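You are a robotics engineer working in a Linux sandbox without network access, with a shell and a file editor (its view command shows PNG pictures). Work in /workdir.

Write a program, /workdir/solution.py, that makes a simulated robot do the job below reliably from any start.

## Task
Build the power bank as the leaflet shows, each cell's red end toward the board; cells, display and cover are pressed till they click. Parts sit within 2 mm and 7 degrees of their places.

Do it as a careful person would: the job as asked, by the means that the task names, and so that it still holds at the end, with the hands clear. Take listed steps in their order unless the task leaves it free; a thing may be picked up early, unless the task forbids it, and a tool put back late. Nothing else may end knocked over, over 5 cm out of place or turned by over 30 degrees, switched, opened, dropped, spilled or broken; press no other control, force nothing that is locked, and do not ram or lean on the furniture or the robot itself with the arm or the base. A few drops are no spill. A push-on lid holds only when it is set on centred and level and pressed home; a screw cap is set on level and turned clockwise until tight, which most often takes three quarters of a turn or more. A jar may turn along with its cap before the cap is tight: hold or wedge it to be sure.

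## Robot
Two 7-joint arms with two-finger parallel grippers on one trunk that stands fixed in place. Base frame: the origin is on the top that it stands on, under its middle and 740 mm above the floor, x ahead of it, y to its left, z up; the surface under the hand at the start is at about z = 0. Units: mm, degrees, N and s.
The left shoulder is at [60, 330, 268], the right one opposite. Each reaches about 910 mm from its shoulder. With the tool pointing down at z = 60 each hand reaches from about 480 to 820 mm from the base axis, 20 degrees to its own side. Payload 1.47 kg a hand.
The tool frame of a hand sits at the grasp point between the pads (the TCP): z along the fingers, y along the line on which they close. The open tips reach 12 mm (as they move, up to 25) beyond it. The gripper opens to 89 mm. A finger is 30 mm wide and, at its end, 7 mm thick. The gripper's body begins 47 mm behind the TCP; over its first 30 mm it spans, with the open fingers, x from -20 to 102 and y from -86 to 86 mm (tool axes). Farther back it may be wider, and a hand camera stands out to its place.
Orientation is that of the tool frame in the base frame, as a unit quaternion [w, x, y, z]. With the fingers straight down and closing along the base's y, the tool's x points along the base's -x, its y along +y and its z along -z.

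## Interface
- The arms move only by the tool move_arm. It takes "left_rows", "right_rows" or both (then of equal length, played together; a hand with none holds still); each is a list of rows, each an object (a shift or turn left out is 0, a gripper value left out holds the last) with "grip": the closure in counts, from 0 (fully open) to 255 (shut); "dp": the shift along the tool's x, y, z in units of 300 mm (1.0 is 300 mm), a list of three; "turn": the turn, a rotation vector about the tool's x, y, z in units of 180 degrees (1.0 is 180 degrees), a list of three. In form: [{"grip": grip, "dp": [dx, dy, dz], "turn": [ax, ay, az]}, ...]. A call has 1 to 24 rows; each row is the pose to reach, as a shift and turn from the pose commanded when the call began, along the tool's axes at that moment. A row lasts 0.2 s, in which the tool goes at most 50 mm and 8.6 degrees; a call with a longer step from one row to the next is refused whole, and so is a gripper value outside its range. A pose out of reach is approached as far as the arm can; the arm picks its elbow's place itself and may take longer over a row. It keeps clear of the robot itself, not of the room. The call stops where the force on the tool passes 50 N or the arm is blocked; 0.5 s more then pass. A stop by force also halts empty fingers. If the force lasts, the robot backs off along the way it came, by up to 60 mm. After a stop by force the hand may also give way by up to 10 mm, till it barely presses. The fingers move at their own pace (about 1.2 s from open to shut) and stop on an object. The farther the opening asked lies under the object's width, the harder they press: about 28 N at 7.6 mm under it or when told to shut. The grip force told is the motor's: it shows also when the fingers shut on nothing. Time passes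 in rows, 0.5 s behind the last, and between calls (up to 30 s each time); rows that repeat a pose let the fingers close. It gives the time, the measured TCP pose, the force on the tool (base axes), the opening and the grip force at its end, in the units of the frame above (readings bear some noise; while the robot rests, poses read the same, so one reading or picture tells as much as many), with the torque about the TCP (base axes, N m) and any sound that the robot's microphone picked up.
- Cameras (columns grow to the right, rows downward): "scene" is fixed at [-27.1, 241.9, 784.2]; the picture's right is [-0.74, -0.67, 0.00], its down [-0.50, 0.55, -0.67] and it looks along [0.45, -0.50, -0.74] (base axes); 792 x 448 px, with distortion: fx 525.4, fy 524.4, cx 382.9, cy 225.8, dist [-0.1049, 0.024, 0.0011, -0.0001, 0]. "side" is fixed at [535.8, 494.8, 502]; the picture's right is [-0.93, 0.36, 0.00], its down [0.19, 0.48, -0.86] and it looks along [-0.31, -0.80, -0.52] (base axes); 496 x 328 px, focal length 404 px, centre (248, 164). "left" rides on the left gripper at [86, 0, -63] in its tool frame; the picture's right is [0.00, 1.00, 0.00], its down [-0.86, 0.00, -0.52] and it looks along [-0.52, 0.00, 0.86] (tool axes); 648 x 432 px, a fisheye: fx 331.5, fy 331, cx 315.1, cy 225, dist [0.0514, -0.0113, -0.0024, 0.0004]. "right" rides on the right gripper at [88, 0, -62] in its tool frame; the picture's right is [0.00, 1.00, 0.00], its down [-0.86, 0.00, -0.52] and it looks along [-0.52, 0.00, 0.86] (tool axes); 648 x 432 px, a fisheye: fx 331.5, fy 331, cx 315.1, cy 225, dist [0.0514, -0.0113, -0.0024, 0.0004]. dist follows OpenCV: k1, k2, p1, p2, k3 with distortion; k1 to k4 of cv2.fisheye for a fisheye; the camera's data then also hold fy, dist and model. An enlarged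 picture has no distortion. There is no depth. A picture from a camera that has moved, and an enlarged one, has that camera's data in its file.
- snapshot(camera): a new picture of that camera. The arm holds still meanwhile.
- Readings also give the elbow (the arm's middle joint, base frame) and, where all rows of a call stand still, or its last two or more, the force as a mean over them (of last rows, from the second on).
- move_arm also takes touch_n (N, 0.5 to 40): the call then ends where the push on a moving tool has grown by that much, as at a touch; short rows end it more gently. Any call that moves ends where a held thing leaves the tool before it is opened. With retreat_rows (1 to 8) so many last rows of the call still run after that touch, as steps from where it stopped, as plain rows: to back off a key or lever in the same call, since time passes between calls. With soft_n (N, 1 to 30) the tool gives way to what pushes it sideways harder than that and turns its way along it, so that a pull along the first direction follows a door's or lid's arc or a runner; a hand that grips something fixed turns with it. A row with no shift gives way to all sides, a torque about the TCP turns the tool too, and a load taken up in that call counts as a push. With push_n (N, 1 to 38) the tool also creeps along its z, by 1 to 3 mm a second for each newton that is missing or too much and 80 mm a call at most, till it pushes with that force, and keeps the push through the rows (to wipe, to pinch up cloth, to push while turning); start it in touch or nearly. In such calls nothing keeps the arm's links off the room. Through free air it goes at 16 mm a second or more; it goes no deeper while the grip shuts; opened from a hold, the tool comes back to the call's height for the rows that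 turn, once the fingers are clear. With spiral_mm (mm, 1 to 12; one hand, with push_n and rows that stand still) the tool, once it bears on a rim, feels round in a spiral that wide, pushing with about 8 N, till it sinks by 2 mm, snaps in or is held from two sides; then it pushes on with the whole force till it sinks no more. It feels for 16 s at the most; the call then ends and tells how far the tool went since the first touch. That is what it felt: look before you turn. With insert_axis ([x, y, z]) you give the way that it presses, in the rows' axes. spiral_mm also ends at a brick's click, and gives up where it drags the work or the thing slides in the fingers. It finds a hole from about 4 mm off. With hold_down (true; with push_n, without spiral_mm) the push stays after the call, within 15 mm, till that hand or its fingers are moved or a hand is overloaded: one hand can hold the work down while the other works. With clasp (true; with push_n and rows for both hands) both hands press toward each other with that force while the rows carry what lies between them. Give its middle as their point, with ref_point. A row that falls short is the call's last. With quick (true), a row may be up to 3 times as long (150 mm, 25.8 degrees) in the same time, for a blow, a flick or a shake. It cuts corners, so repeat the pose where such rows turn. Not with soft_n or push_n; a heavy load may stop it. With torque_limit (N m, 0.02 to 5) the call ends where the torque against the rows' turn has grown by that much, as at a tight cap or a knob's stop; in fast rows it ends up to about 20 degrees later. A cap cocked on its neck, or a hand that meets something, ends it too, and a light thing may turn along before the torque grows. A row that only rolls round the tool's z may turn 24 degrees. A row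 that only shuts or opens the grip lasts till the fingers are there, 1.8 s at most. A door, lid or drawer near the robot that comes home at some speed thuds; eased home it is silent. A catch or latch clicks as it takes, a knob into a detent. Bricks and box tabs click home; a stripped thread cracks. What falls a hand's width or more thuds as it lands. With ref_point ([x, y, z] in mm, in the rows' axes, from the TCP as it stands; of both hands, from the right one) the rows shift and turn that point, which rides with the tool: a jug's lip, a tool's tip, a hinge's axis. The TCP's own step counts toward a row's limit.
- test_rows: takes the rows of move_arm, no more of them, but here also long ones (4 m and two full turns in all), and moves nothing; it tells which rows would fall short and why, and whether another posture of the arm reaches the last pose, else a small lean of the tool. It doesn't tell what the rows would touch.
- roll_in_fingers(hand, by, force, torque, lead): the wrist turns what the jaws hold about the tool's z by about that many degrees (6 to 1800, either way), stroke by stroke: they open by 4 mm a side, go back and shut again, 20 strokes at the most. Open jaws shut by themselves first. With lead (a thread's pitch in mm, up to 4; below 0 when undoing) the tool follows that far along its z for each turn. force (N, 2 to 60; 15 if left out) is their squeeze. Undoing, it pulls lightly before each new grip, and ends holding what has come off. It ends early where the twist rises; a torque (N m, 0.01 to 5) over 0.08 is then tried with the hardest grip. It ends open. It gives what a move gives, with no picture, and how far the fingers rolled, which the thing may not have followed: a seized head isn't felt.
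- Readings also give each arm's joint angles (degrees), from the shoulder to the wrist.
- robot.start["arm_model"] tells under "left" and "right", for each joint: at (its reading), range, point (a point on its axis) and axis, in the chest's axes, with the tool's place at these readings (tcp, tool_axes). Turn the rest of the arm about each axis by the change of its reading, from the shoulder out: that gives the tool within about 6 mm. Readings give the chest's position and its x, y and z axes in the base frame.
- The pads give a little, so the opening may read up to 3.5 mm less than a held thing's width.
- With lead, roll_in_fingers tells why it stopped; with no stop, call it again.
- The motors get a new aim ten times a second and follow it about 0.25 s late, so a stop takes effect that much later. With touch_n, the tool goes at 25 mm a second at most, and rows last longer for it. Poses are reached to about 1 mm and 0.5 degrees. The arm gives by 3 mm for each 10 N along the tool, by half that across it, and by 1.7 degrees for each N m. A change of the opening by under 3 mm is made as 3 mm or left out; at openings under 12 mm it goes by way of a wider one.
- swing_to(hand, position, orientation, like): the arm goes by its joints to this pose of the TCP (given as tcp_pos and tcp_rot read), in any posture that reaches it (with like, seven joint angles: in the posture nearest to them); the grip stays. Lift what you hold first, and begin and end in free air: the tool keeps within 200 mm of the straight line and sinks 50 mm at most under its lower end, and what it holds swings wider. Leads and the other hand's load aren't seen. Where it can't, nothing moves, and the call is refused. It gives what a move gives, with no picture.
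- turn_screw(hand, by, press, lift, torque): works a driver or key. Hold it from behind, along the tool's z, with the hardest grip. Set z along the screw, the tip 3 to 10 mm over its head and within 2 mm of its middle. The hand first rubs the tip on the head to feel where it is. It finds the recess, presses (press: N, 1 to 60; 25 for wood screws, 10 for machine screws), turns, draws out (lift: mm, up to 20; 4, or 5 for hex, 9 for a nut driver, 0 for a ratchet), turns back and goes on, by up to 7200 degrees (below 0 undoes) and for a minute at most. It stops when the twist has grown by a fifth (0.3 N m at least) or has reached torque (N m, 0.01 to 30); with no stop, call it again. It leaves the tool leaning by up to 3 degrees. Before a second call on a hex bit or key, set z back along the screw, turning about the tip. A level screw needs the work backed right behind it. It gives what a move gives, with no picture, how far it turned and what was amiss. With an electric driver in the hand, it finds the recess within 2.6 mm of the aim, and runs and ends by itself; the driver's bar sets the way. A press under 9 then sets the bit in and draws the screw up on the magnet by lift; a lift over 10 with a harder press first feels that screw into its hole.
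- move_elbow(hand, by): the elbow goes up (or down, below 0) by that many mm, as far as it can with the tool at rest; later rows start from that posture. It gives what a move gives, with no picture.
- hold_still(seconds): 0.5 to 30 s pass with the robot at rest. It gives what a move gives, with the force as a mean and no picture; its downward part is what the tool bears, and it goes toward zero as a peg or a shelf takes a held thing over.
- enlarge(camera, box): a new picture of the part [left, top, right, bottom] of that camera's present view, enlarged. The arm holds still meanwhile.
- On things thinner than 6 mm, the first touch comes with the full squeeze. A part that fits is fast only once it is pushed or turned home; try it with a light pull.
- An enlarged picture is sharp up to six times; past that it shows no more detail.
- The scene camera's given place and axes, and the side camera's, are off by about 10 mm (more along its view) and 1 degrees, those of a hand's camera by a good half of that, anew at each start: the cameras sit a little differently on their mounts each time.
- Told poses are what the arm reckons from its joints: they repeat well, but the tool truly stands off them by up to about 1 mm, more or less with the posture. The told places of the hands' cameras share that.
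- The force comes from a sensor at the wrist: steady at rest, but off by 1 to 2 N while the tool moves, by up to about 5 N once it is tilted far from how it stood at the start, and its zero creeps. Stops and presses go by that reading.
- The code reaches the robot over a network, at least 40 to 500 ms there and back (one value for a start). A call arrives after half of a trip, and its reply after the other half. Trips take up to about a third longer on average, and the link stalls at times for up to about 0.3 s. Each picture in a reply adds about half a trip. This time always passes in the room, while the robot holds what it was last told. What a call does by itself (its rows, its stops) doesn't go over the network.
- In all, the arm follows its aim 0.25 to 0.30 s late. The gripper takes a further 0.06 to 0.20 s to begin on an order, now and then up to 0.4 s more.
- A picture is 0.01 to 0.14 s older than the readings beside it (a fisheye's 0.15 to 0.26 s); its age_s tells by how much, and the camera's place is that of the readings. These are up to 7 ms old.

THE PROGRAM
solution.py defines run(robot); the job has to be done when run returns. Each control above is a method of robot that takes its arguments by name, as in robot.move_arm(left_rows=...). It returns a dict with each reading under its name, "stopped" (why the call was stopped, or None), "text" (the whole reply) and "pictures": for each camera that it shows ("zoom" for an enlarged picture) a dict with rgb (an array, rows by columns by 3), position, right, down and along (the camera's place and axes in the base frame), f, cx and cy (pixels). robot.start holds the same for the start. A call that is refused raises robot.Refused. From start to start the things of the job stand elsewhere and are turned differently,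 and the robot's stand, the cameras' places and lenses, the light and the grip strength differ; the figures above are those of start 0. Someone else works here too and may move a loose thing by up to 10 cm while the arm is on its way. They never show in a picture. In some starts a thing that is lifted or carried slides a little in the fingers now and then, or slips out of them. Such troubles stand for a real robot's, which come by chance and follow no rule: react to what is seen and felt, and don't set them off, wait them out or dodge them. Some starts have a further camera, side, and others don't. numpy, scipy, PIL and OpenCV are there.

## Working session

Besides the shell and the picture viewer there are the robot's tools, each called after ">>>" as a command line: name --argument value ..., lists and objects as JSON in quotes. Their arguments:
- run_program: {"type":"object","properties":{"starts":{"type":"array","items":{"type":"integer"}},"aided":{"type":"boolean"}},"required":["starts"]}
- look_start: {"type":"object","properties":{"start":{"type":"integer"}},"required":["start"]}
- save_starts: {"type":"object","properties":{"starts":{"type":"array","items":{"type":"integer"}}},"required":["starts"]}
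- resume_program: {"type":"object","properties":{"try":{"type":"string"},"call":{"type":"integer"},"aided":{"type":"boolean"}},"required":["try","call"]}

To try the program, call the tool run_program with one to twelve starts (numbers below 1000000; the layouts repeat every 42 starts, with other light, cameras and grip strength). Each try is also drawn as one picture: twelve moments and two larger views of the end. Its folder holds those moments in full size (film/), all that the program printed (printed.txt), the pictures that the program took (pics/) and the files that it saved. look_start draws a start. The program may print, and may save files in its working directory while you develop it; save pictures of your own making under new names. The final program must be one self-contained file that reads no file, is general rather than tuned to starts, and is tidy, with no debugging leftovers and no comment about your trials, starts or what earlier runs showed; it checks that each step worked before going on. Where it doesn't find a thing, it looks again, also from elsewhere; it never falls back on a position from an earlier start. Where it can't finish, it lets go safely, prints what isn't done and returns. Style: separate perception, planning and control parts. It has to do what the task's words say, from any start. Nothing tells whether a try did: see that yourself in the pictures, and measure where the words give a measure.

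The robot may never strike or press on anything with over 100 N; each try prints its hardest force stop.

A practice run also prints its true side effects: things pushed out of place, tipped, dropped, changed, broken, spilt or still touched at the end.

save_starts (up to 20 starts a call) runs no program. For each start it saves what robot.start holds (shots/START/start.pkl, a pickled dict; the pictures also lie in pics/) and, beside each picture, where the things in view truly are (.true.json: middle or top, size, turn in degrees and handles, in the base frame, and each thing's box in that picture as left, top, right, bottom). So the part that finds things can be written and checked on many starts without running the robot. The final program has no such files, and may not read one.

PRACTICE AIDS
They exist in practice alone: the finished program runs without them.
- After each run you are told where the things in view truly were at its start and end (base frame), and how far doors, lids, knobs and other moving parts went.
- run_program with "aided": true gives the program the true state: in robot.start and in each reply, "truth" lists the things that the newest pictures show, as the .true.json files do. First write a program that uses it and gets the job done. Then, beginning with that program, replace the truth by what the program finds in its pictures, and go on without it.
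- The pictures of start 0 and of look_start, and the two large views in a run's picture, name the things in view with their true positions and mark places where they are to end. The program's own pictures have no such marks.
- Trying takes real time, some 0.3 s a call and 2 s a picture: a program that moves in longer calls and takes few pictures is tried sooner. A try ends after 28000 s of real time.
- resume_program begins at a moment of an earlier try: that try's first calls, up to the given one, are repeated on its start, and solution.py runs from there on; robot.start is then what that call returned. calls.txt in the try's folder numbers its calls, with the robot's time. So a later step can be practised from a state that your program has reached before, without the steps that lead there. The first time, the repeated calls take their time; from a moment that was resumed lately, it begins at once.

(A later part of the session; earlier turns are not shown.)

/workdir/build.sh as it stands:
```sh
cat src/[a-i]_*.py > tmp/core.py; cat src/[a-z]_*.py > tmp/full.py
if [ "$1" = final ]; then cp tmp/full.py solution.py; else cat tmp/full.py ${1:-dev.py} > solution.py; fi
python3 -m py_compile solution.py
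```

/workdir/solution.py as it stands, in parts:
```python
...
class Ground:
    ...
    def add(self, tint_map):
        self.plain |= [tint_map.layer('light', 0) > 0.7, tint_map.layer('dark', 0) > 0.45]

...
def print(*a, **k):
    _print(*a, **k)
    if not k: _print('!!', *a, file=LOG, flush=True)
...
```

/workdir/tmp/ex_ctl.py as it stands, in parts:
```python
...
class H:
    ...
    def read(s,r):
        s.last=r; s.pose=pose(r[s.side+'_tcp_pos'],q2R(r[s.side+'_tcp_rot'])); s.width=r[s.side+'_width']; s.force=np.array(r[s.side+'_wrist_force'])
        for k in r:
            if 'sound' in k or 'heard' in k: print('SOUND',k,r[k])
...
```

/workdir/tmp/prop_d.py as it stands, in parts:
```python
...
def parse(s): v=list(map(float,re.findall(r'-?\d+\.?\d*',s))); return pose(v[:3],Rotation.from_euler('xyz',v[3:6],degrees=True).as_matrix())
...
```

>>> run_program --starts '[141,142,143,144,145,146,147,148]'

```text
start 141: the program ran to its end; ended at 328 s after 260 calls; force stops 0; side effects: none; picture: runs/065_start141/film.png
truly, at the start (base frame, mm): power bank case middle [362.0, -138.0, 10.0], turned -90.0 degrees; charger board middle [399.0, 60.0, 14.0], turned -100.0 degrees; purple cell middle [214.0, -235.0, 9.0], turned -178.0 degrees; purple cell middle [486.0, -281.0, 12.0], turned -173.0 degrees; purple cell middle [475.0, -74.0, 12.0], turned -119.0 degrees; purple cell middle [393.0, -440.0, 9.0], turned -123.0 degrees; charge display middle [471.0, 47.0, 14.0], turned -100.0 degrees; power bank cover middle [289.0, -108.0, 8.0], turned -97.0 degrees; small parts mat middle [432.0, 54.0, 5.0], turned -100.0 degrees; scrap tray middle [399.0, 213.0, 11.0], turned -90.0 degrees; cell mat middle [399.0, -323.0,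 4.0], turned -90.0 degrees; power bank leaflet middle [652.0, -169.0, 133.0], turned -90.0 degrees; black work mat middle [404.0, -138.0, 2.0], turned -90.0 degrees; phone cover middle [369.0, 398.0, 29.0], turned -90.0 degrees; orange phone leaflet middle [633.0, 398.0, 133.0], turned -90.0 degrees
truly, at the end (base frame, mm): power bank case middle [363.0, -137.0, 9.0], turned -90.0 degrees; charger board middle [363.0, -66.0, 14.0], turned -90.0 degrees; purple cell middle [374.0, -117.0, 14.0], turned -90.0 degrees; purple cell middle [352.0, -187.0, 14.0], turned -90.0 degrees; purple cell middle [352.0, -116.0, 14.0], turned -90.0 degrees; purple cell middle [374.0, -188.0, 14.0], turned -90.0 degrees; charge display middle [363.0, -71.0, 19.0], turned -89.0 degrees; power bank cover middle [363.0, -137.0, 20.0], turned -90.0 degrees; black work mat middle [404.0, -138.0, 2.0], turned -90.0 degrees; small parts mat middle [432.0, 54.0, 5.0], turned -100.0 degrees; scrap tray middle [399.0, 213.0, 11.0], turned -90.0 degrees; cell mat middle [399.0, -323.0, 4.0], turned -90.0 degrees; power bank leaflet middle [652.0, -169.0, 133.0], turned -90.0 degrees; phone cover middle [369.0, 398.0, 29.0], turned -90.0 degrees; blue battery middle [429.0, 590.0, 14.0], turned -90.0 degrees; green parts mat middle [389.0, 590.0, 5.0], turned -90.0 degrees
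The power bank is built.
calls 260 pictures 70 cpu 38

start 142: the program ran to its end; ended at 538 s after 352 calls; force stops 0; side effects: none; picture: runs/065_start142/film.png
truly, at the start (base frame, mm): power bank case middle [155.0, -72.0, 9.0], turned -15.0 degrees; charger board middle [263.0, 80.0, 14.0], turned -93.0 degrees; purple cell middle [116.0, -208.0, 9.0], turned 78.0 degrees; purple cell middle [264.0, -452.0, 9.0], turned 157.0 degrees; purple cell middle [249.0, -357.0, 12.0], turned -179.0 degrees; purple cell middle [278.0, -259.0, 12.0], turned 107.0 degrees; charge display middle [337.0, 76.0, 14.0], turned -93.0 degrees; power bank cover middle [346.0, -146.0, 10.0], turned 87.0 degrees; power bank leaflet middle [517.0, -179.0, 133.0], turned -96.0 degrees; cell mat middle [259.0, -319.0, 4.0], turned -91.0 degrees; small parts mat middle [297.0, 78.0, 5.0], turned -93.0 degrees; black work mat middle [266.0, -134.0, 2.0], turned -91.0 degrees; scrap tray middle [299.0, 213.0, 11.0], turned -90.0 degrees
truly, at the end (base frame, mm): power bank case middle [179.0, -28.0, 9.0], turned 76.0 degrees; charger board middle [161.0, -97.0, 15.0], turned 76.0 degrees; purple cell middle [184.0, -51.0, 15.0], turned 76.0 degrees; purple cell middle [180.0, 23.0, 12.0], turned 76.0 degrees; purple cell middle [201.0, 18.0, 13.0], turned 76.0 degrees; purple cell middle [163.0, -45.0, 14.0], turned 74.0 degrees; charge display middle [162.0, -92.0, 20.0], turned 76.0 degrees; power bank cover middle [178.0, -28.0, 20.0], turned 76.0 degrees; black work mat middle [266.0, -133.0, 2.0], turned -91.0 degrees; small parts mat middle [298.0, 79.0, 5.0], turned -93.0 degrees; power bank leaflet middle [517.0, -179.0, 133.0], turned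 -96.0 degrees; scrap tray middle [299.0, 213.0, 11.0], turned -90.0 degrees; cell mat middle [259.0, -319.0, 4.0], turned -91.0 degrees; orange phone leaflet middle [533.0, 398.0, 133.0], turned -90.0 degrees; phone cover middle [269.0, 398.0, 29.0], turned -90.0 degrees; blue battery middle [329.0, 590.0, 14.0], turned -90.0 degrees
cell: there is no clear way
The power bank is built.
calls 352 pictures 88 cpu 70

start 143: the program ran to its end; ended at 449 s after 300 calls; force stops 0; side effects: none; picture: runs/065_start143/film.png
truly, at the start (base frame, mm): power bank case middle [325.0, -134.0, 10.0], turned 81.0 degrees; charger board middle [298.0, 36.0, 14.0], turned -70.0 degrees; purple cell middle [437.0, -56.0, 12.0], turned 22.0 degrees; purple cell middle [197.0, -276.0, 9.0], turned -168.0 degrees; purple cell middle [183.0, -200.0, 9.0], turned 104.0 degrees; purple cell middle [557.0, -402.0, 9.0], turned 80.0 degrees; charge display middle [368.0, 61.0, 14.0], turned -70.0 degrees; power bank cover middle [421.0, -252.0, 10.0], turned -76.0 degrees; cell mat middle [349.0, -323.0, 4.0], turned -90.0 degrees; power bank leaflet middle [601.0, -142.0, 133.0], turned -91.0 degrees; black work mat middle [354.0, -138.0, 2.0], turned -90.0 degrees; small parts mat middle [330.0, 48.0, 5.0], turned -70.0 degrees; scrap tray middle [349.0, 213.0, 11.0], turned -90.0 degrees; orange phone leaflet middle [583.0, 398.0, 133.0], turned -90.0 degrees
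truly, at the end (base frame, mm): power bank case middle [327.0, -134.0, 9.0], turned 81.0 degrees; charger board middle [315.0, -205.0, 14.0], turned 81.0 degrees; purple cell middle [334.0, -157.0, 14.0], turned 81.0 degrees; purple cell middle [346.0, -87.0, 14.0], turned 81.0 degrees; purple cell middle [312.0, -153.0, 14.0], turned 80.0 degrees; purple cell middle [324.0, -83.0, 14.0], turned 81.0 degrees; charge display middle [316.0, -201.0, 19.0], turned 81.0 degrees; power bank cover middle [327.0, -134.0, 20.0], turned 81.0 degrees; black work mat middle [354.0, -138.0, 2.0], turned -90.0 degrees; small parts mat middle [330.0, 48.0, 5.0], turned -70.0 degrees; power bank leaflet middle [601.0, -142.0, 133.0], turned -91.0 degrees; scrap tray middle [349.0, 213.0, 11.0], turned -90.0 degrees; cell mat middle [349.0, -323.0, 4.0], turned -90.0 degrees; phone cover middle [319.0, 398.0, 29.0], turned -90.0 degrees; orange phone leaflet middle [583.0, 398.0, 133.0], turned -90.0 degrees; blue battery middle [379.0, 590.0, 14.0], turned -90.0 degrees
The power bank is built.
calls 300 pictures 79 cpu 51

start 144: the program ran to its end; ended at 408 s after 303 calls; force stops 0; side effects: none; picture: runs/065_start144/film.png
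truly, at the start (base frame, mm): power bank case middle [362.0, -138.0, 10.0], turned -90.0 degrees; charger board middle [372.0, 58.0, 14.0], turned -104.0 degrees; purple cell middle [249.0, -82.0, 9.0], turned -15.0 degrees; purple cell middle [311.0, -447.0, 9.0], turned 172.0 degrees; purple cell middle [420.0, -336.0, 12.0], turned 5.0 degrees; purple cell middle [510.0, -76.0, 9.0], turned 95.0 degrees; charge display middle [444.0, 40.0, 14.0], turned -104.0 degrees; power bank cover middle [434.0, -186.0, 10.0], turned -91.0 degrees; cell mat middle [363.0, -335.0, 4.0], turned -93.0 degrees; small parts mat middle [405.0, 50.0, 5.0], turned -104.0 degrees; power bank leaflet middle [648.0, -172.0, 133.0], turned -88.0 degrees; scrap tray middle [399.0, 213.0, 11.0], turned -90.0 degrees; black work mat middle [404.0, -138.0, 2.0], turned -90.0 degrees
truly, at the end (base frame, mm): power bank case middle [364.0, -136.0, 9.0], turned -90.0 degrees; charger board middle [364.0, -65.0, 14.0], turned -90.0 degrees; purple cell middle [353.0, -115.0, 14.0], turned -90.0 degrees; purple cell middle [375.0, -186.0, 14.0], turned -90.0 degrees; purple cell middle [353.0, -186.0, 14.0], turned -91.0 degrees; purple cell middle [375.0, -115.0, 14.0], turned -91.0 degrees; charge display middle [364.0, -70.0, 19.0], turned -90.0 degrees; power bank cover middle [364.0, -136.0, 20.0], turned -90.0 degrees; black work mat middle [404.0, -138.0, 2.0], turned -90.0 degrees; small parts mat middle [405.0, 50.0, 5.0], turned -104.0 degrees; scrap tray middle [399.0, 213.0, 11.0], turned -90.0 degrees; power bank leaflet middle [648.0, -172.0, 133.0], turned -88.0 degrees; cell mat middle [363.0, -335.0, 4.0], turned -93.0 degrees; phone cover middle [369.0, 398.0, 29.0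], turned -90.0 degrees; blue battery middle [429.0, 590.0, 14.0], turned -90.0 degrees; green parts mat middle [389.0, 590.0, 5.0], turned -90.0 degrees
The power bank is built.
calls 303 pictures 77 cpu 48

start 145: the program ran to its end; ended at 525 s after 283 calls; force stops 0; side effects: none; picture: runs/065_start145/film.png
truly, at the start (base frame, mm): power bank case middle [269.0, -127.0, 10.0], turned -88.0 degrees; charger board middle [359.0, 72.0, 14.0], turned -92.0 degrees; purple cell middle [513.0, -358.0, 9.0], turned 96.0 degrees; purple cell middle [247.0, -387.0, 9.0], turned -41.0 degrees; purple cell middle [200.0, -282.0, 9.0], turned -105.0 degrees; purple cell middle [224.0, -158.0, 12.0], turned 91.0 degrees; charge display middle [433.0, 70.0, 14.0], turned -92.0 degrees; power bank cover middle [389.0, -113.0, 10.0], turned 92.0 degrees; power bank leaflet middle [647.0, -137.0, 133.0], turned -92.0 degrees; small parts mat middle [393.0, 71.0, 5.0], turned -92.0 degrees; cell mat middle [399.0, -323.0, 4.0], turned -90.0 degrees; scrap tray middle [399.0, 213.0, 11.0], turned -90.0 degrees; black work mat middle [311.0, -125.0, 2.0], turned -88.0 degrees; orange phone leaflet middle [633.0, 398.0, 133.0], turned -90.0 degrees
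truly, at the end (base frame, mm): power bank case middle [270.0, -125.0, 9.0], turned -88.0 degrees; charger board middle [267.0, -53.0, 14.0], turned -88.0 degrees; purple cell middle [284.0, -175.0, 14.0], turned -87.0 degrees; purple cell middle [261.0, -175.0, 14.0], turned -87.0 degrees; purple cell middle [280.0, -104.0, 14.0], turned -88.0 degrees; purple cell middle [258.0, -105.0, 14.0], turned -88.0 degrees; charge display middle [268.0, -58.0, 19.0], turned -88.0 degrees; power bank cover middle [270.0, -125.0, 20.0], turned -88.0 degrees; black work mat middle [311.0, -124.0, 2.0], turned -88.0 degrees; small parts mat middle [393.0, 71.0, 5.0], turned -92.0 degrees; scrap tray middle [399.0, 213.0, 11.0], turned -90.0 degrees; power bank leaflet middle [647.0, -137.0, 133.0], turned -92.0 degrees; cell mat middle [399.0, -323.0, 4.0], turned -90.0 degrees; phone cover middle [369.0, 398.0, 29.0], turned -90.0 degrees; blue battery middle [429.0, 590.0, 14.0], turned -90.0 degrees; green parts mat middle [389.0, 590.0, 5.0], turned -90.0 degrees
The power bank is built.
calls 283 pictures 71 cpu 48

start 146: the program ran to its end; ended at 440 s after 279 calls; force stops 0; side effects: none; picture: runs/065_start146/film.png
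truly, at the start (base frame, mm): power bank case middle [297.0, -104.0, 9.0], turned 176.0 degrees; charger board middle [274.0, 34.0, 14.0], turned -85.0 degrees; purple cell middle [286.0, -339.0, 11.0], turned 29.0 degrees; purple cell middle [210.0, -275.0, 9.0], turned 157.0 degrees; purple cell middle [318.0, -200.0, 12.0], turned -73.0 degrees; purple cell middle [501.0, -204.0, 9.0], turned 91.0 degrees; charge display middle [348.0, 40.0, 14.0], turned -85.0 degrees; power bank cover middle [448.0, -142.0, 10.0], turned -95.0 degrees; power bank leaflet middle [638.0, -121.0, 133.0], turned -89.0 degrees; black work mat middle [398.0, -137.0, 2.0], turned -95.0 degrees; small parts mat middle [308.0, 37.0, 5.0], turned -85.0 degrees; cell mat middle [395.0, -320.0, 4.0], turned -92.0 degrees; scrap tray middle [399.0, 213.0, 11.0], turned -90.0 degrees
truly, at the end (base frame, mm): power bank case middle [299.0, -103.0, 9.0], turned 175.0 degrees; charger board middle [370.0, -109.0, 15.0], turned 175.0 degrees; purple cell middle [250.0, -87.0, 12.0], turned 175.0 degrees; purple cell middle [319.0, -116.0, 14.0], turned 176.0 degrees; purple cell middle [321.0, -93.0, 14.0], turned 174.0 degrees; purple cell middle [248.0, -109.0, 12.0], turned 175.0 degrees; charge display middle [365.0, -108.0, 21.0], turned 175.0 degrees; power bank cover middle [299.0, -103.0, 19.0], turned 175.0 degrees; small parts mat middle [308.0, 37.0, 5.0], turned -85.0 degrees; black work mat middle [399.0, -137.0, 2.0], turned -95.0 degrees; power bank leaflet middle [638.0, -121.0, 133.0], turned -89.0 degrees; scrap tray middle [399.0, 213.0, 11.0], turned -90.0 degrees; cell mat middle [395.0, -320.0, 4.0], turned -92.0 degrees; phone cover middle [369.0, 398.0, 29.0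], turned -90.0 degrees; blue battery middle [429.0, 590.0, 14.0], turned -90.0 degrees; green parts mat middle [389.0, 590.0, 5.0], turned -90.0 degrees
The power bank is built.
calls 279 pictures 74 cpu 42

start 147: the program ran to its end; ended at 534 s after 341 calls; force stops 0; side effects: none; picture: runs/065_start147/film.png
truly, at the start (base frame, mm): power bank case middle [262.0, -209.0, 8.0], turned 173.0 degrees; charger board middle [348.0, 39.0, 14.0], turned -98.0 degrees; purple cell middle [324.0, -435.0, 9.0], turned 9.0 degrees; purple cell middle [477.0, -440.0, 9.0], turned -120.0 degrees; purple cell middle [242.0, -111.0, 9.0], turned -174.0 degrees; purple cell middle [243.0, -290.0, 9.0], turned 170.0 degrees; charge display middle [422.0, 28.0, 14.0], turned -98.0 degrees; power bank cover middle [474.0, -141.0, 10.0], turned -86.0 degrees; power bank leaflet middle [629.0, -176.0, 133.0], turned -89.0 degrees; small parts mat middle [382.0, 34.0, 5.0], turned -98.0 degrees; black work mat middle [406.0, -152.0, 2.0], turned -88.0 degrees; cell mat middle [399.0, -323.0, 4.0], turned -90.0 degrees; scrap tray middle [399.0, 213.0, 11.0], turned -90.0 degrees
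truly, at the end (base frame, mm): power bank case middle [263.0, -209.0, 8.0], turned 173.0 degrees; charger board middle [334.0, -218.0, 14.0], turned 173.0 degrees; purple cell middle [215.0, -192.0, 12.0], turned 173.0 degrees; purple cell middle [212.0, -214.0, 12.0], turned 172.0 degrees; purple cell middle [283.0, -222.0, 13.0], turned 173.0 degrees; purple cell middle [285.0, -200.0, 13.0], turned 173.0 degrees; charge display middle [330.0, -217.0, 19.0], turned 173.0 degrees; power bank cover middle [263.0, -209.0, 19.0], turned 173.0 degrees; small parts mat middle [382.0, 34.0, 5.0], turned -98.0 degrees; black work mat middle [406.0, -152.0, 2.0], turned -88.0 degrees; scrap tray middle [399.0, 213.0, 11.0], turned -90.0 degrees; power bank leaflet middle [629.0, -176.0, 133.0], turned -89.0 degrees; cell mat middle [399.0, -323.0, 4.0], turned -90.0 degrees; phone cover middle [369.0, 398.0, 29.0], turned -90.0 degrees; blue battery middle [429.0, 590.0, 14.0], turned -90.0 degrees; green parts mat middle [389.0, 590.0, 5.0], turned -90.0 degrees
cell: the cell is not seen where it was
cell: the cell lies askew
cell: the cell did not click
cell: the cell did not click
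The power bank is built.
calls 341 pictures 82 cpu 80

start 148: the program ran to its end; ended at 630 s after 392 calls; force stops 0; side effects: none; picture: runs/065_start148/film.png
truly, at the start (base frame, mm): power bank case middle [268.0, -67.0, 8.0], turned 171.0 degrees; charger board middle [347.0, 36.0, 14.0], turned -92.0 degrees; purple cell middle [500.0, -390.0, 9.0], turned -97.0 degrees; purple cell middle [209.0, -361.0, 9.0], turned -89.0 degrees; purple cell middle [252.0, -222.0, 9.0], turned -87.0 degrees; purple cell middle [396.0, -440.0, 9.0], turned -87.0 degrees; charge display middle [421.0, 34.0, 14.0], turned -92.0 degrees; power bank cover middle [430.0, -217.0, 10.0], turned -96.0 degrees; cell mat middle [399.0, -323.0, 4.0], turned -90.0 degrees; small parts mat middle [381.0, 35.0, 5.0], turned -92.0 degrees; power bank leaflet middle [652.0, -119.0, 133.0], turned -89.0 degrees; scrap tray middle [399.0, 213.0, 11.0], turned -90.0 degrees; black work mat middle [404.0, -138.0, 2.0], turned -90.0 degrees
truly, at the end (base frame, mm): power bank case middle [269.0, -65.0, 8.0], turned 171.0 degrees; charger board middle [340.0, -76.0, 14.0], turned 171.0 degrees; purple cell middle [222.0, -47.0, 12.0], turned 171.0 degrees; purple cell middle [218.0, -69.0, 12.0], turned 172.0 degrees; purple cell middle [292.0, -57.0, 14.0], turned 172.0 degrees; purple cell middle [288.0, -79.0, 13.0], turned 172.0 degrees; charge display middle [335.0, -75.0, 19.0], turned 172.0 degrees; power bank cover middle [269.0, -65.0, 19.0], turned 171.0 degrees; small parts mat middle [381.0, 35.0, 5.0], turned -92.0 degrees; black work mat middle [404.0, -138.0, 2.0], turned -90.0 degrees; scrap tray middle [399.0, 213.0, 11.0], turned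 -90.0 degrees; power bank leaflet middle [652.0, -119.0, 133.0], turned -89.0 degrees; cell mat middle [399.0, -323.0, 4.0], turned -90.0 degrees; phone cover middle [369.0, 398.0, 29.0], turned -90.0 degrees; blue battery middle [429.0, 590.0, 14.0], turned -90.0 degrees; green parts mat middle [389.0, 590.0, 5.0], turned -90.0 degrees
display: the display slipped out of the fingers
display: the display slipped out of the fingers
display: the display slipped out of the fingers
display: the display was out of reach of a grip and was shoved
cell: the cell slipped out of the fingers
The power bank is built.
calls 392 pictures 116 cpu 122
```

```bash
cd /workdir && grep -v "hold_still\|  fit\|snapshot\|sweep\|review" runs/065_start148/log.txt | awk '/slipped/{c++} {a[NR]=$0} c==1&&!s{s=NR} END{for(i=s-8;i<s+75;i++)print a[i]}' | grep -v "move_arm [0-9]* {}  .* w \(88\|0\.0\|3[0-9]\)" | grep -v "^< plan.*None\|grip 0 " | cut -c1-125 | head -52
```

```text
  #88 move_arm 9 {'touch_n': 4.0}  [420.2  33.8  37.5] w 35.3 F [ 0.2 -0.2  0.2]   [ 21  27  25 118 -18  38 150] 
  #89 move_arm 1 {} grip 212 [420.4  33.9  38.6] w 23.9 F [-0.3 -0.5  2.2]    
  #90 move_arm 3 {}  [421.1  33.6  60.4] w 23.9 F [-0.4 -0.9  0. ]    
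< fetch 0.8s 
> place display
  #91 move_arm 10 {}  [373.6 -63.   63.7] w 23.9 F [ 0.2 -0.5 -0.2]   [ -4   8  44 140 -10  34  71] 
  #92 move_arm 10 {}  [ 330.1 -146.3   65.7] w 23.9 F [-0.1 -0.6 -0.3]   [ -2 -11  38 157  13  32 -22] 
  #93 move_arm 10 {}  [ 331.6 -120.3   67.4] w 15.1 F [ 0.   0.  -0.3]  stopped in row 7 (right hand): the held thing left th
!! display: the display slipped out of the fingers
> fetch display
> plan display(330.6 -129.3 3.3 | -0.0 0.0 77.7)
< plan 0.3s cost 0 open 35.0 swing False (330.6 -129.3 31.2 | 180.0 0.0 77.7)
  #103 move_arm 1 {} grip 155 [ 327.6 -107.7  112.8] w 34.9 F [ 0.  -0.5  0.1]    
> plan display(330.6 -129.3 3.6 | -0.0 0.0 77.7)
< plan 0.2s cost 0 open 35.0 swing False (330.6 -129.3 31.5 | 180.0 0.0 77.7)
  #109 move_arm 9 {'touch_n': 4.0}  [ 331.9 -130.    31.1] w 34.9 F [-0.1 -0.1  0. ]   [  1   0  35 156   0  23 -41] 
  #110 move_arm 1 {} grip 212 [ 331.2 -130.1   31. ] w 23.9 F [-0.2 -0.2 -0.1]    
  #111 move_arm 3 {}  [ 331.2 -129.1   53.6] w 23.9 F [ 0.1 -0.1 -0.1]    
< fetch 0.8s 
> place display
  #112 move_arm 10 {}  [ 331.3 -117.6   61.2] w 14.7 F [-0.1 -0.2  0.2]  stopped in row 5 (right hand): the held thing left t
!! display: the display slipped out of the fingers
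  #113 move_arm 5 {}  [ 330.8 -117.5   96.5] w 14.7 F [-0.2  0.  -0.1]    
> fetch display
> plan display(331.1 -124.5 3.4 | 0.0 0.0 84.1)
< plan 0.3s cost 0 open 35.0 swing False (331.1 -124.5 31.3 | -180.0 0.0 84.1)
  #122 move_arm 1 {} grip 155 [ 335.4 -104.3  112.4] w 34.9 F [-0.1 -0.5  0.1]    
> plan display(331.6 -124.7 3.6 | 0.0 0.0 84.1)
< plan 0.2s cost 0 open 35.0 swing False (331.6 -124.7 31.5 | -180.0 0.0 84.1)
  #128 move_arm 9 {'touch_n': 4.0}  [ 331.5 -124.4   31.3] w 34.9 F [ 0.  -0.3  0.1]   [  3   1  34 156  -2  24 -46] 
  #129 move_arm 1 {} grip 212 [ 331.5 -124.3   31.4] w 23.9 F [-0.5 -0.1  0.3]    
  #130 move_arm 3 {}  [ 331.7 -124.    53.7] w 23.9 F [-0.2 -0.1 -0.1]    
< fetch 0.9s 
> place display
  #131 move_arm 10 {}  [332.1 -91.8  64.8] w 23.9 F [-0.1 -0.3  0.1]   [  10   -3   32  151    2   31 -104] 
  #132 move_arm 4 {}  [332.3 -78.7  66.9] w 14.7 F [-0.2 -0.3  0.4]  stopped in row 4 (right hand): the held thing left the t
!! display: the display slipped out of the fingers
> plan display(544.8 53.1 3.9 | 12.4 23.0 29.1)
> plan display(420.0 -90.0 1.5 | 0.0 0.0 29.1)
< plan 4.6s cost 36 open 35.0 swing False (424.5 -87.5 37.0 | -180.0 -20.0 -150.9)
> plan display(400.0 -90.0 1.5 | 0.0 0.0 59.1)
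< plan 0.5s cost 30 open 35.0 swing False (404.8 -81.9 33.0 | -180.0 -50.0 -120.9)
> plan display(300.0 -10.0 1.5 | 0.0 0.0 59.1)
< plan 0.7s cost 30 open 35.0 swing True (304.8 -1.9 33.0 | -180.0 -50.0 -120.9)
> plan display(340.0 -150.0 1.5 | 0.0 0.0 29.1)
< plan 0.5s cost 30 open 35.0 swing False (348.2 -145.4 33.0 | -180.0 -50.0 -150.9)
> plan display(380.0 -190.0 1.5 | 0.0 0.0 -0.9)
< plan 6.9s cost 36 open 35.0 swing True (385.1 -190.1 37.0 | 180.0 20.0 -0.9)
> shift display(544.8 53.1 3.9 | 12.4 23.0 29.1)
> plan display(544.8 53.1 3.9 | 12.4 23.0 29.1)
< shift 0.2s 
  #147 move_arm 1 {} grip 255 [319.6 -79.7 112.7] w 0.0 F [-0.1 -0.3  0.2]    
```

```bash
cd /workdir && grep "rests_on cell\|touch_n': [123][0-9]\|^!!" runs/065_start147/log.txt | uniq | cut -c1-125 | tail -24 | head -20
```

```text
  #113 move_arm 9 {'touch_n': 14}  [ 327.4 -216.6   47. ] w 0.0 F [ 0.2 -0.2  1.1] snap stopped in row 9 (right hand): the fo
rests_on cell [-0.5  0.1  7.3  0.   0.  -0.1] True
  #143 move_arm 13 {'touch_n': 15}  [ 282.7 -199.7   46.2] w 0.0 F [1.  0.3 1.8] snap stopped in row 13 (right hand): the for
!! cell: the cell is not seen where it was
rests_on cell [-2.1  0.5  8.1  0.   0.  -0.2] True
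  #181 move_arm 13 {'touch_n': 15}  [ 279.6 -220.7   46. ] w 0.0 F [-0.1 -0.5  2.3] snap stopped in row 13 (right hand): the 
rests_on cell [ 0.6 -0.5  8.1  0.   0.  -0.1] True
  #213 move_arm 13 {'touch_n': 15}  [ 204.8 -189.9   46.7] w 0.0 F [0.7 0.6 1.6] snap stopped in row 13 (right hand): the for
rests_on cell [-0.  -0.2  8.2  0.  11.6 -1.2] False
!! cell: the cell lies askew
rests_on cell [-0.2 -0.6  8.7  0.1 11.3 -0.6] False
  #261 move_arm 18 {'touch_n': 15}  [ 226.7 -215.2   55.7] w 0.0 F [-0.6  0.1  1.9]   [ 157  101 -100  174   82  102  140] 
  #263 move_arm 20 {'touch_n': 23}  [ 226.3 -215.3   55.9] w 0.0 F [ 0.4 -0.1  0.6]   [ 157  101 -100  174   82  102  141] 
  #265 move_arm 24 {'touch_n': 32}  [ 226.2 -215.9   55.2] w 0.0 F [ 0.4 -0.5  1.2]   [157 103 -99 174  82 104 140] 
!! cell: the cell did not click
rests_on cell [ 0.2 -0.2  6.9  0.1  8.4 -1.1] False
  #283 move_arm 18 {'touch_n': 15}  [ 226.5 -215.1   53. ] w 0.0 F [0.6 0.7 5.8]   [158 104 -98 174  83 104 142] 
  #285 move_arm 19 {'touch_n': 23}  [ 226.5 -215.    52. ] w 0.0 F [0.8 0.2 3.8]   [158 100 -98 174  82 100 142] 
  #287 move_arm 24 {'touch_n': 32}  [ 226.6 -215.9   51.8] w 0.0 F [1.1 0.4 3.1]   [158 102 -98 174  83 102 142] 
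!! cell: the cell did not click
```

```bash
cd /workdir && sh build.sh final && python3 - <<'EOF'
import ast,re,collections
s=open('solution.py').read(); t=ast.parse(s)
words=collections.Counter(re.findall(r'[A-Za-z_][A-Za-z_0-9]*',s))
names=set()
for n in ast.walk(t):
    if isinstance(n,(ast.FunctionDef,ast.ClassDef)): names.add(n.name)
    if isinstance(n,ast.Name) and isinstance(n.ctx,ast.Store): names.add(n.id)
    if isinstance(n,ast.Attribute) and isinstance(n.ctx,ast.Store): names.add(n.attr)
    if isinstance(n,ast.arg): names.add(n.arg)
    if isinstance(n,ast.alias): names.add(n.asname or n.name)
print('once:',[n for n in names if words[n]<2])
for f in ast.walk(t):
    if isinstance(f,ast.FunctionDef):
        st={n.id for n in ast.walk(f) if isinstance(n,ast.Name) and isinstance(n.ctx,ast.Store)}
        ld={n.id for n in ast.walk(f) if isinstance(n,ast.Name) and isinstance(n.ctx,ast.Load)}
        if st-ld-{'_'}: print(f.name,st-ld)
EOF
awk 'length>120' solution.py; grep -n -i "open(\|truth\|debug\|pickle\|imwrite\|TODO" solution.py; sed -n 1,32p solution.py; grep -n "^# =====" solution.py; wc -l solution.py; cp -r src tmp/src_e80
```

```text
once: ['__getitem__', '__len__']
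"""Build the power bank: board, display, four cells and cover go into the case.

The parts of this file, in order:
  geometry     rigid transforms
  parts        shapes of the things, each in its own frame
  perception   finding things by colour, fitting their edges, calibrating a hand camera
  planning     arm kinematics, clearances, choice of grips and postures
  control      moves of one hand, with the checks that go with them
  task         the leaflet's steps, each one checked

Lengths are in mm, angles in degrees. A pose is a 4 x 4 matrix. A part's frame lies in the
middle of its underside (a cell's: in its middle); in the finished power bank all frames are
parallel, with x pointing away from the board's end.
"""
import itertools
from contextlib import contextmanager
from dataclasses import dataclass, replace

import cv2
import numpy as np
from scipy import ndimage
from scipy.optimize import least_squares
from scipy.spatial.transform import Rotation


# ======================================================================== geometry

def rot(axis, degrees):
    return Rotation.from_euler(axis, degrees, degrees=True).as_matrix()


def rotvec(vector):
26:# ======================================================================== geometry
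124:# ======================================================================== parts
598:# ======================================================================== perception
1030:# ======================================================================== planning
1658:# ======================================================================== control
1912:# ======================================================================== task
2479 solution.py
```

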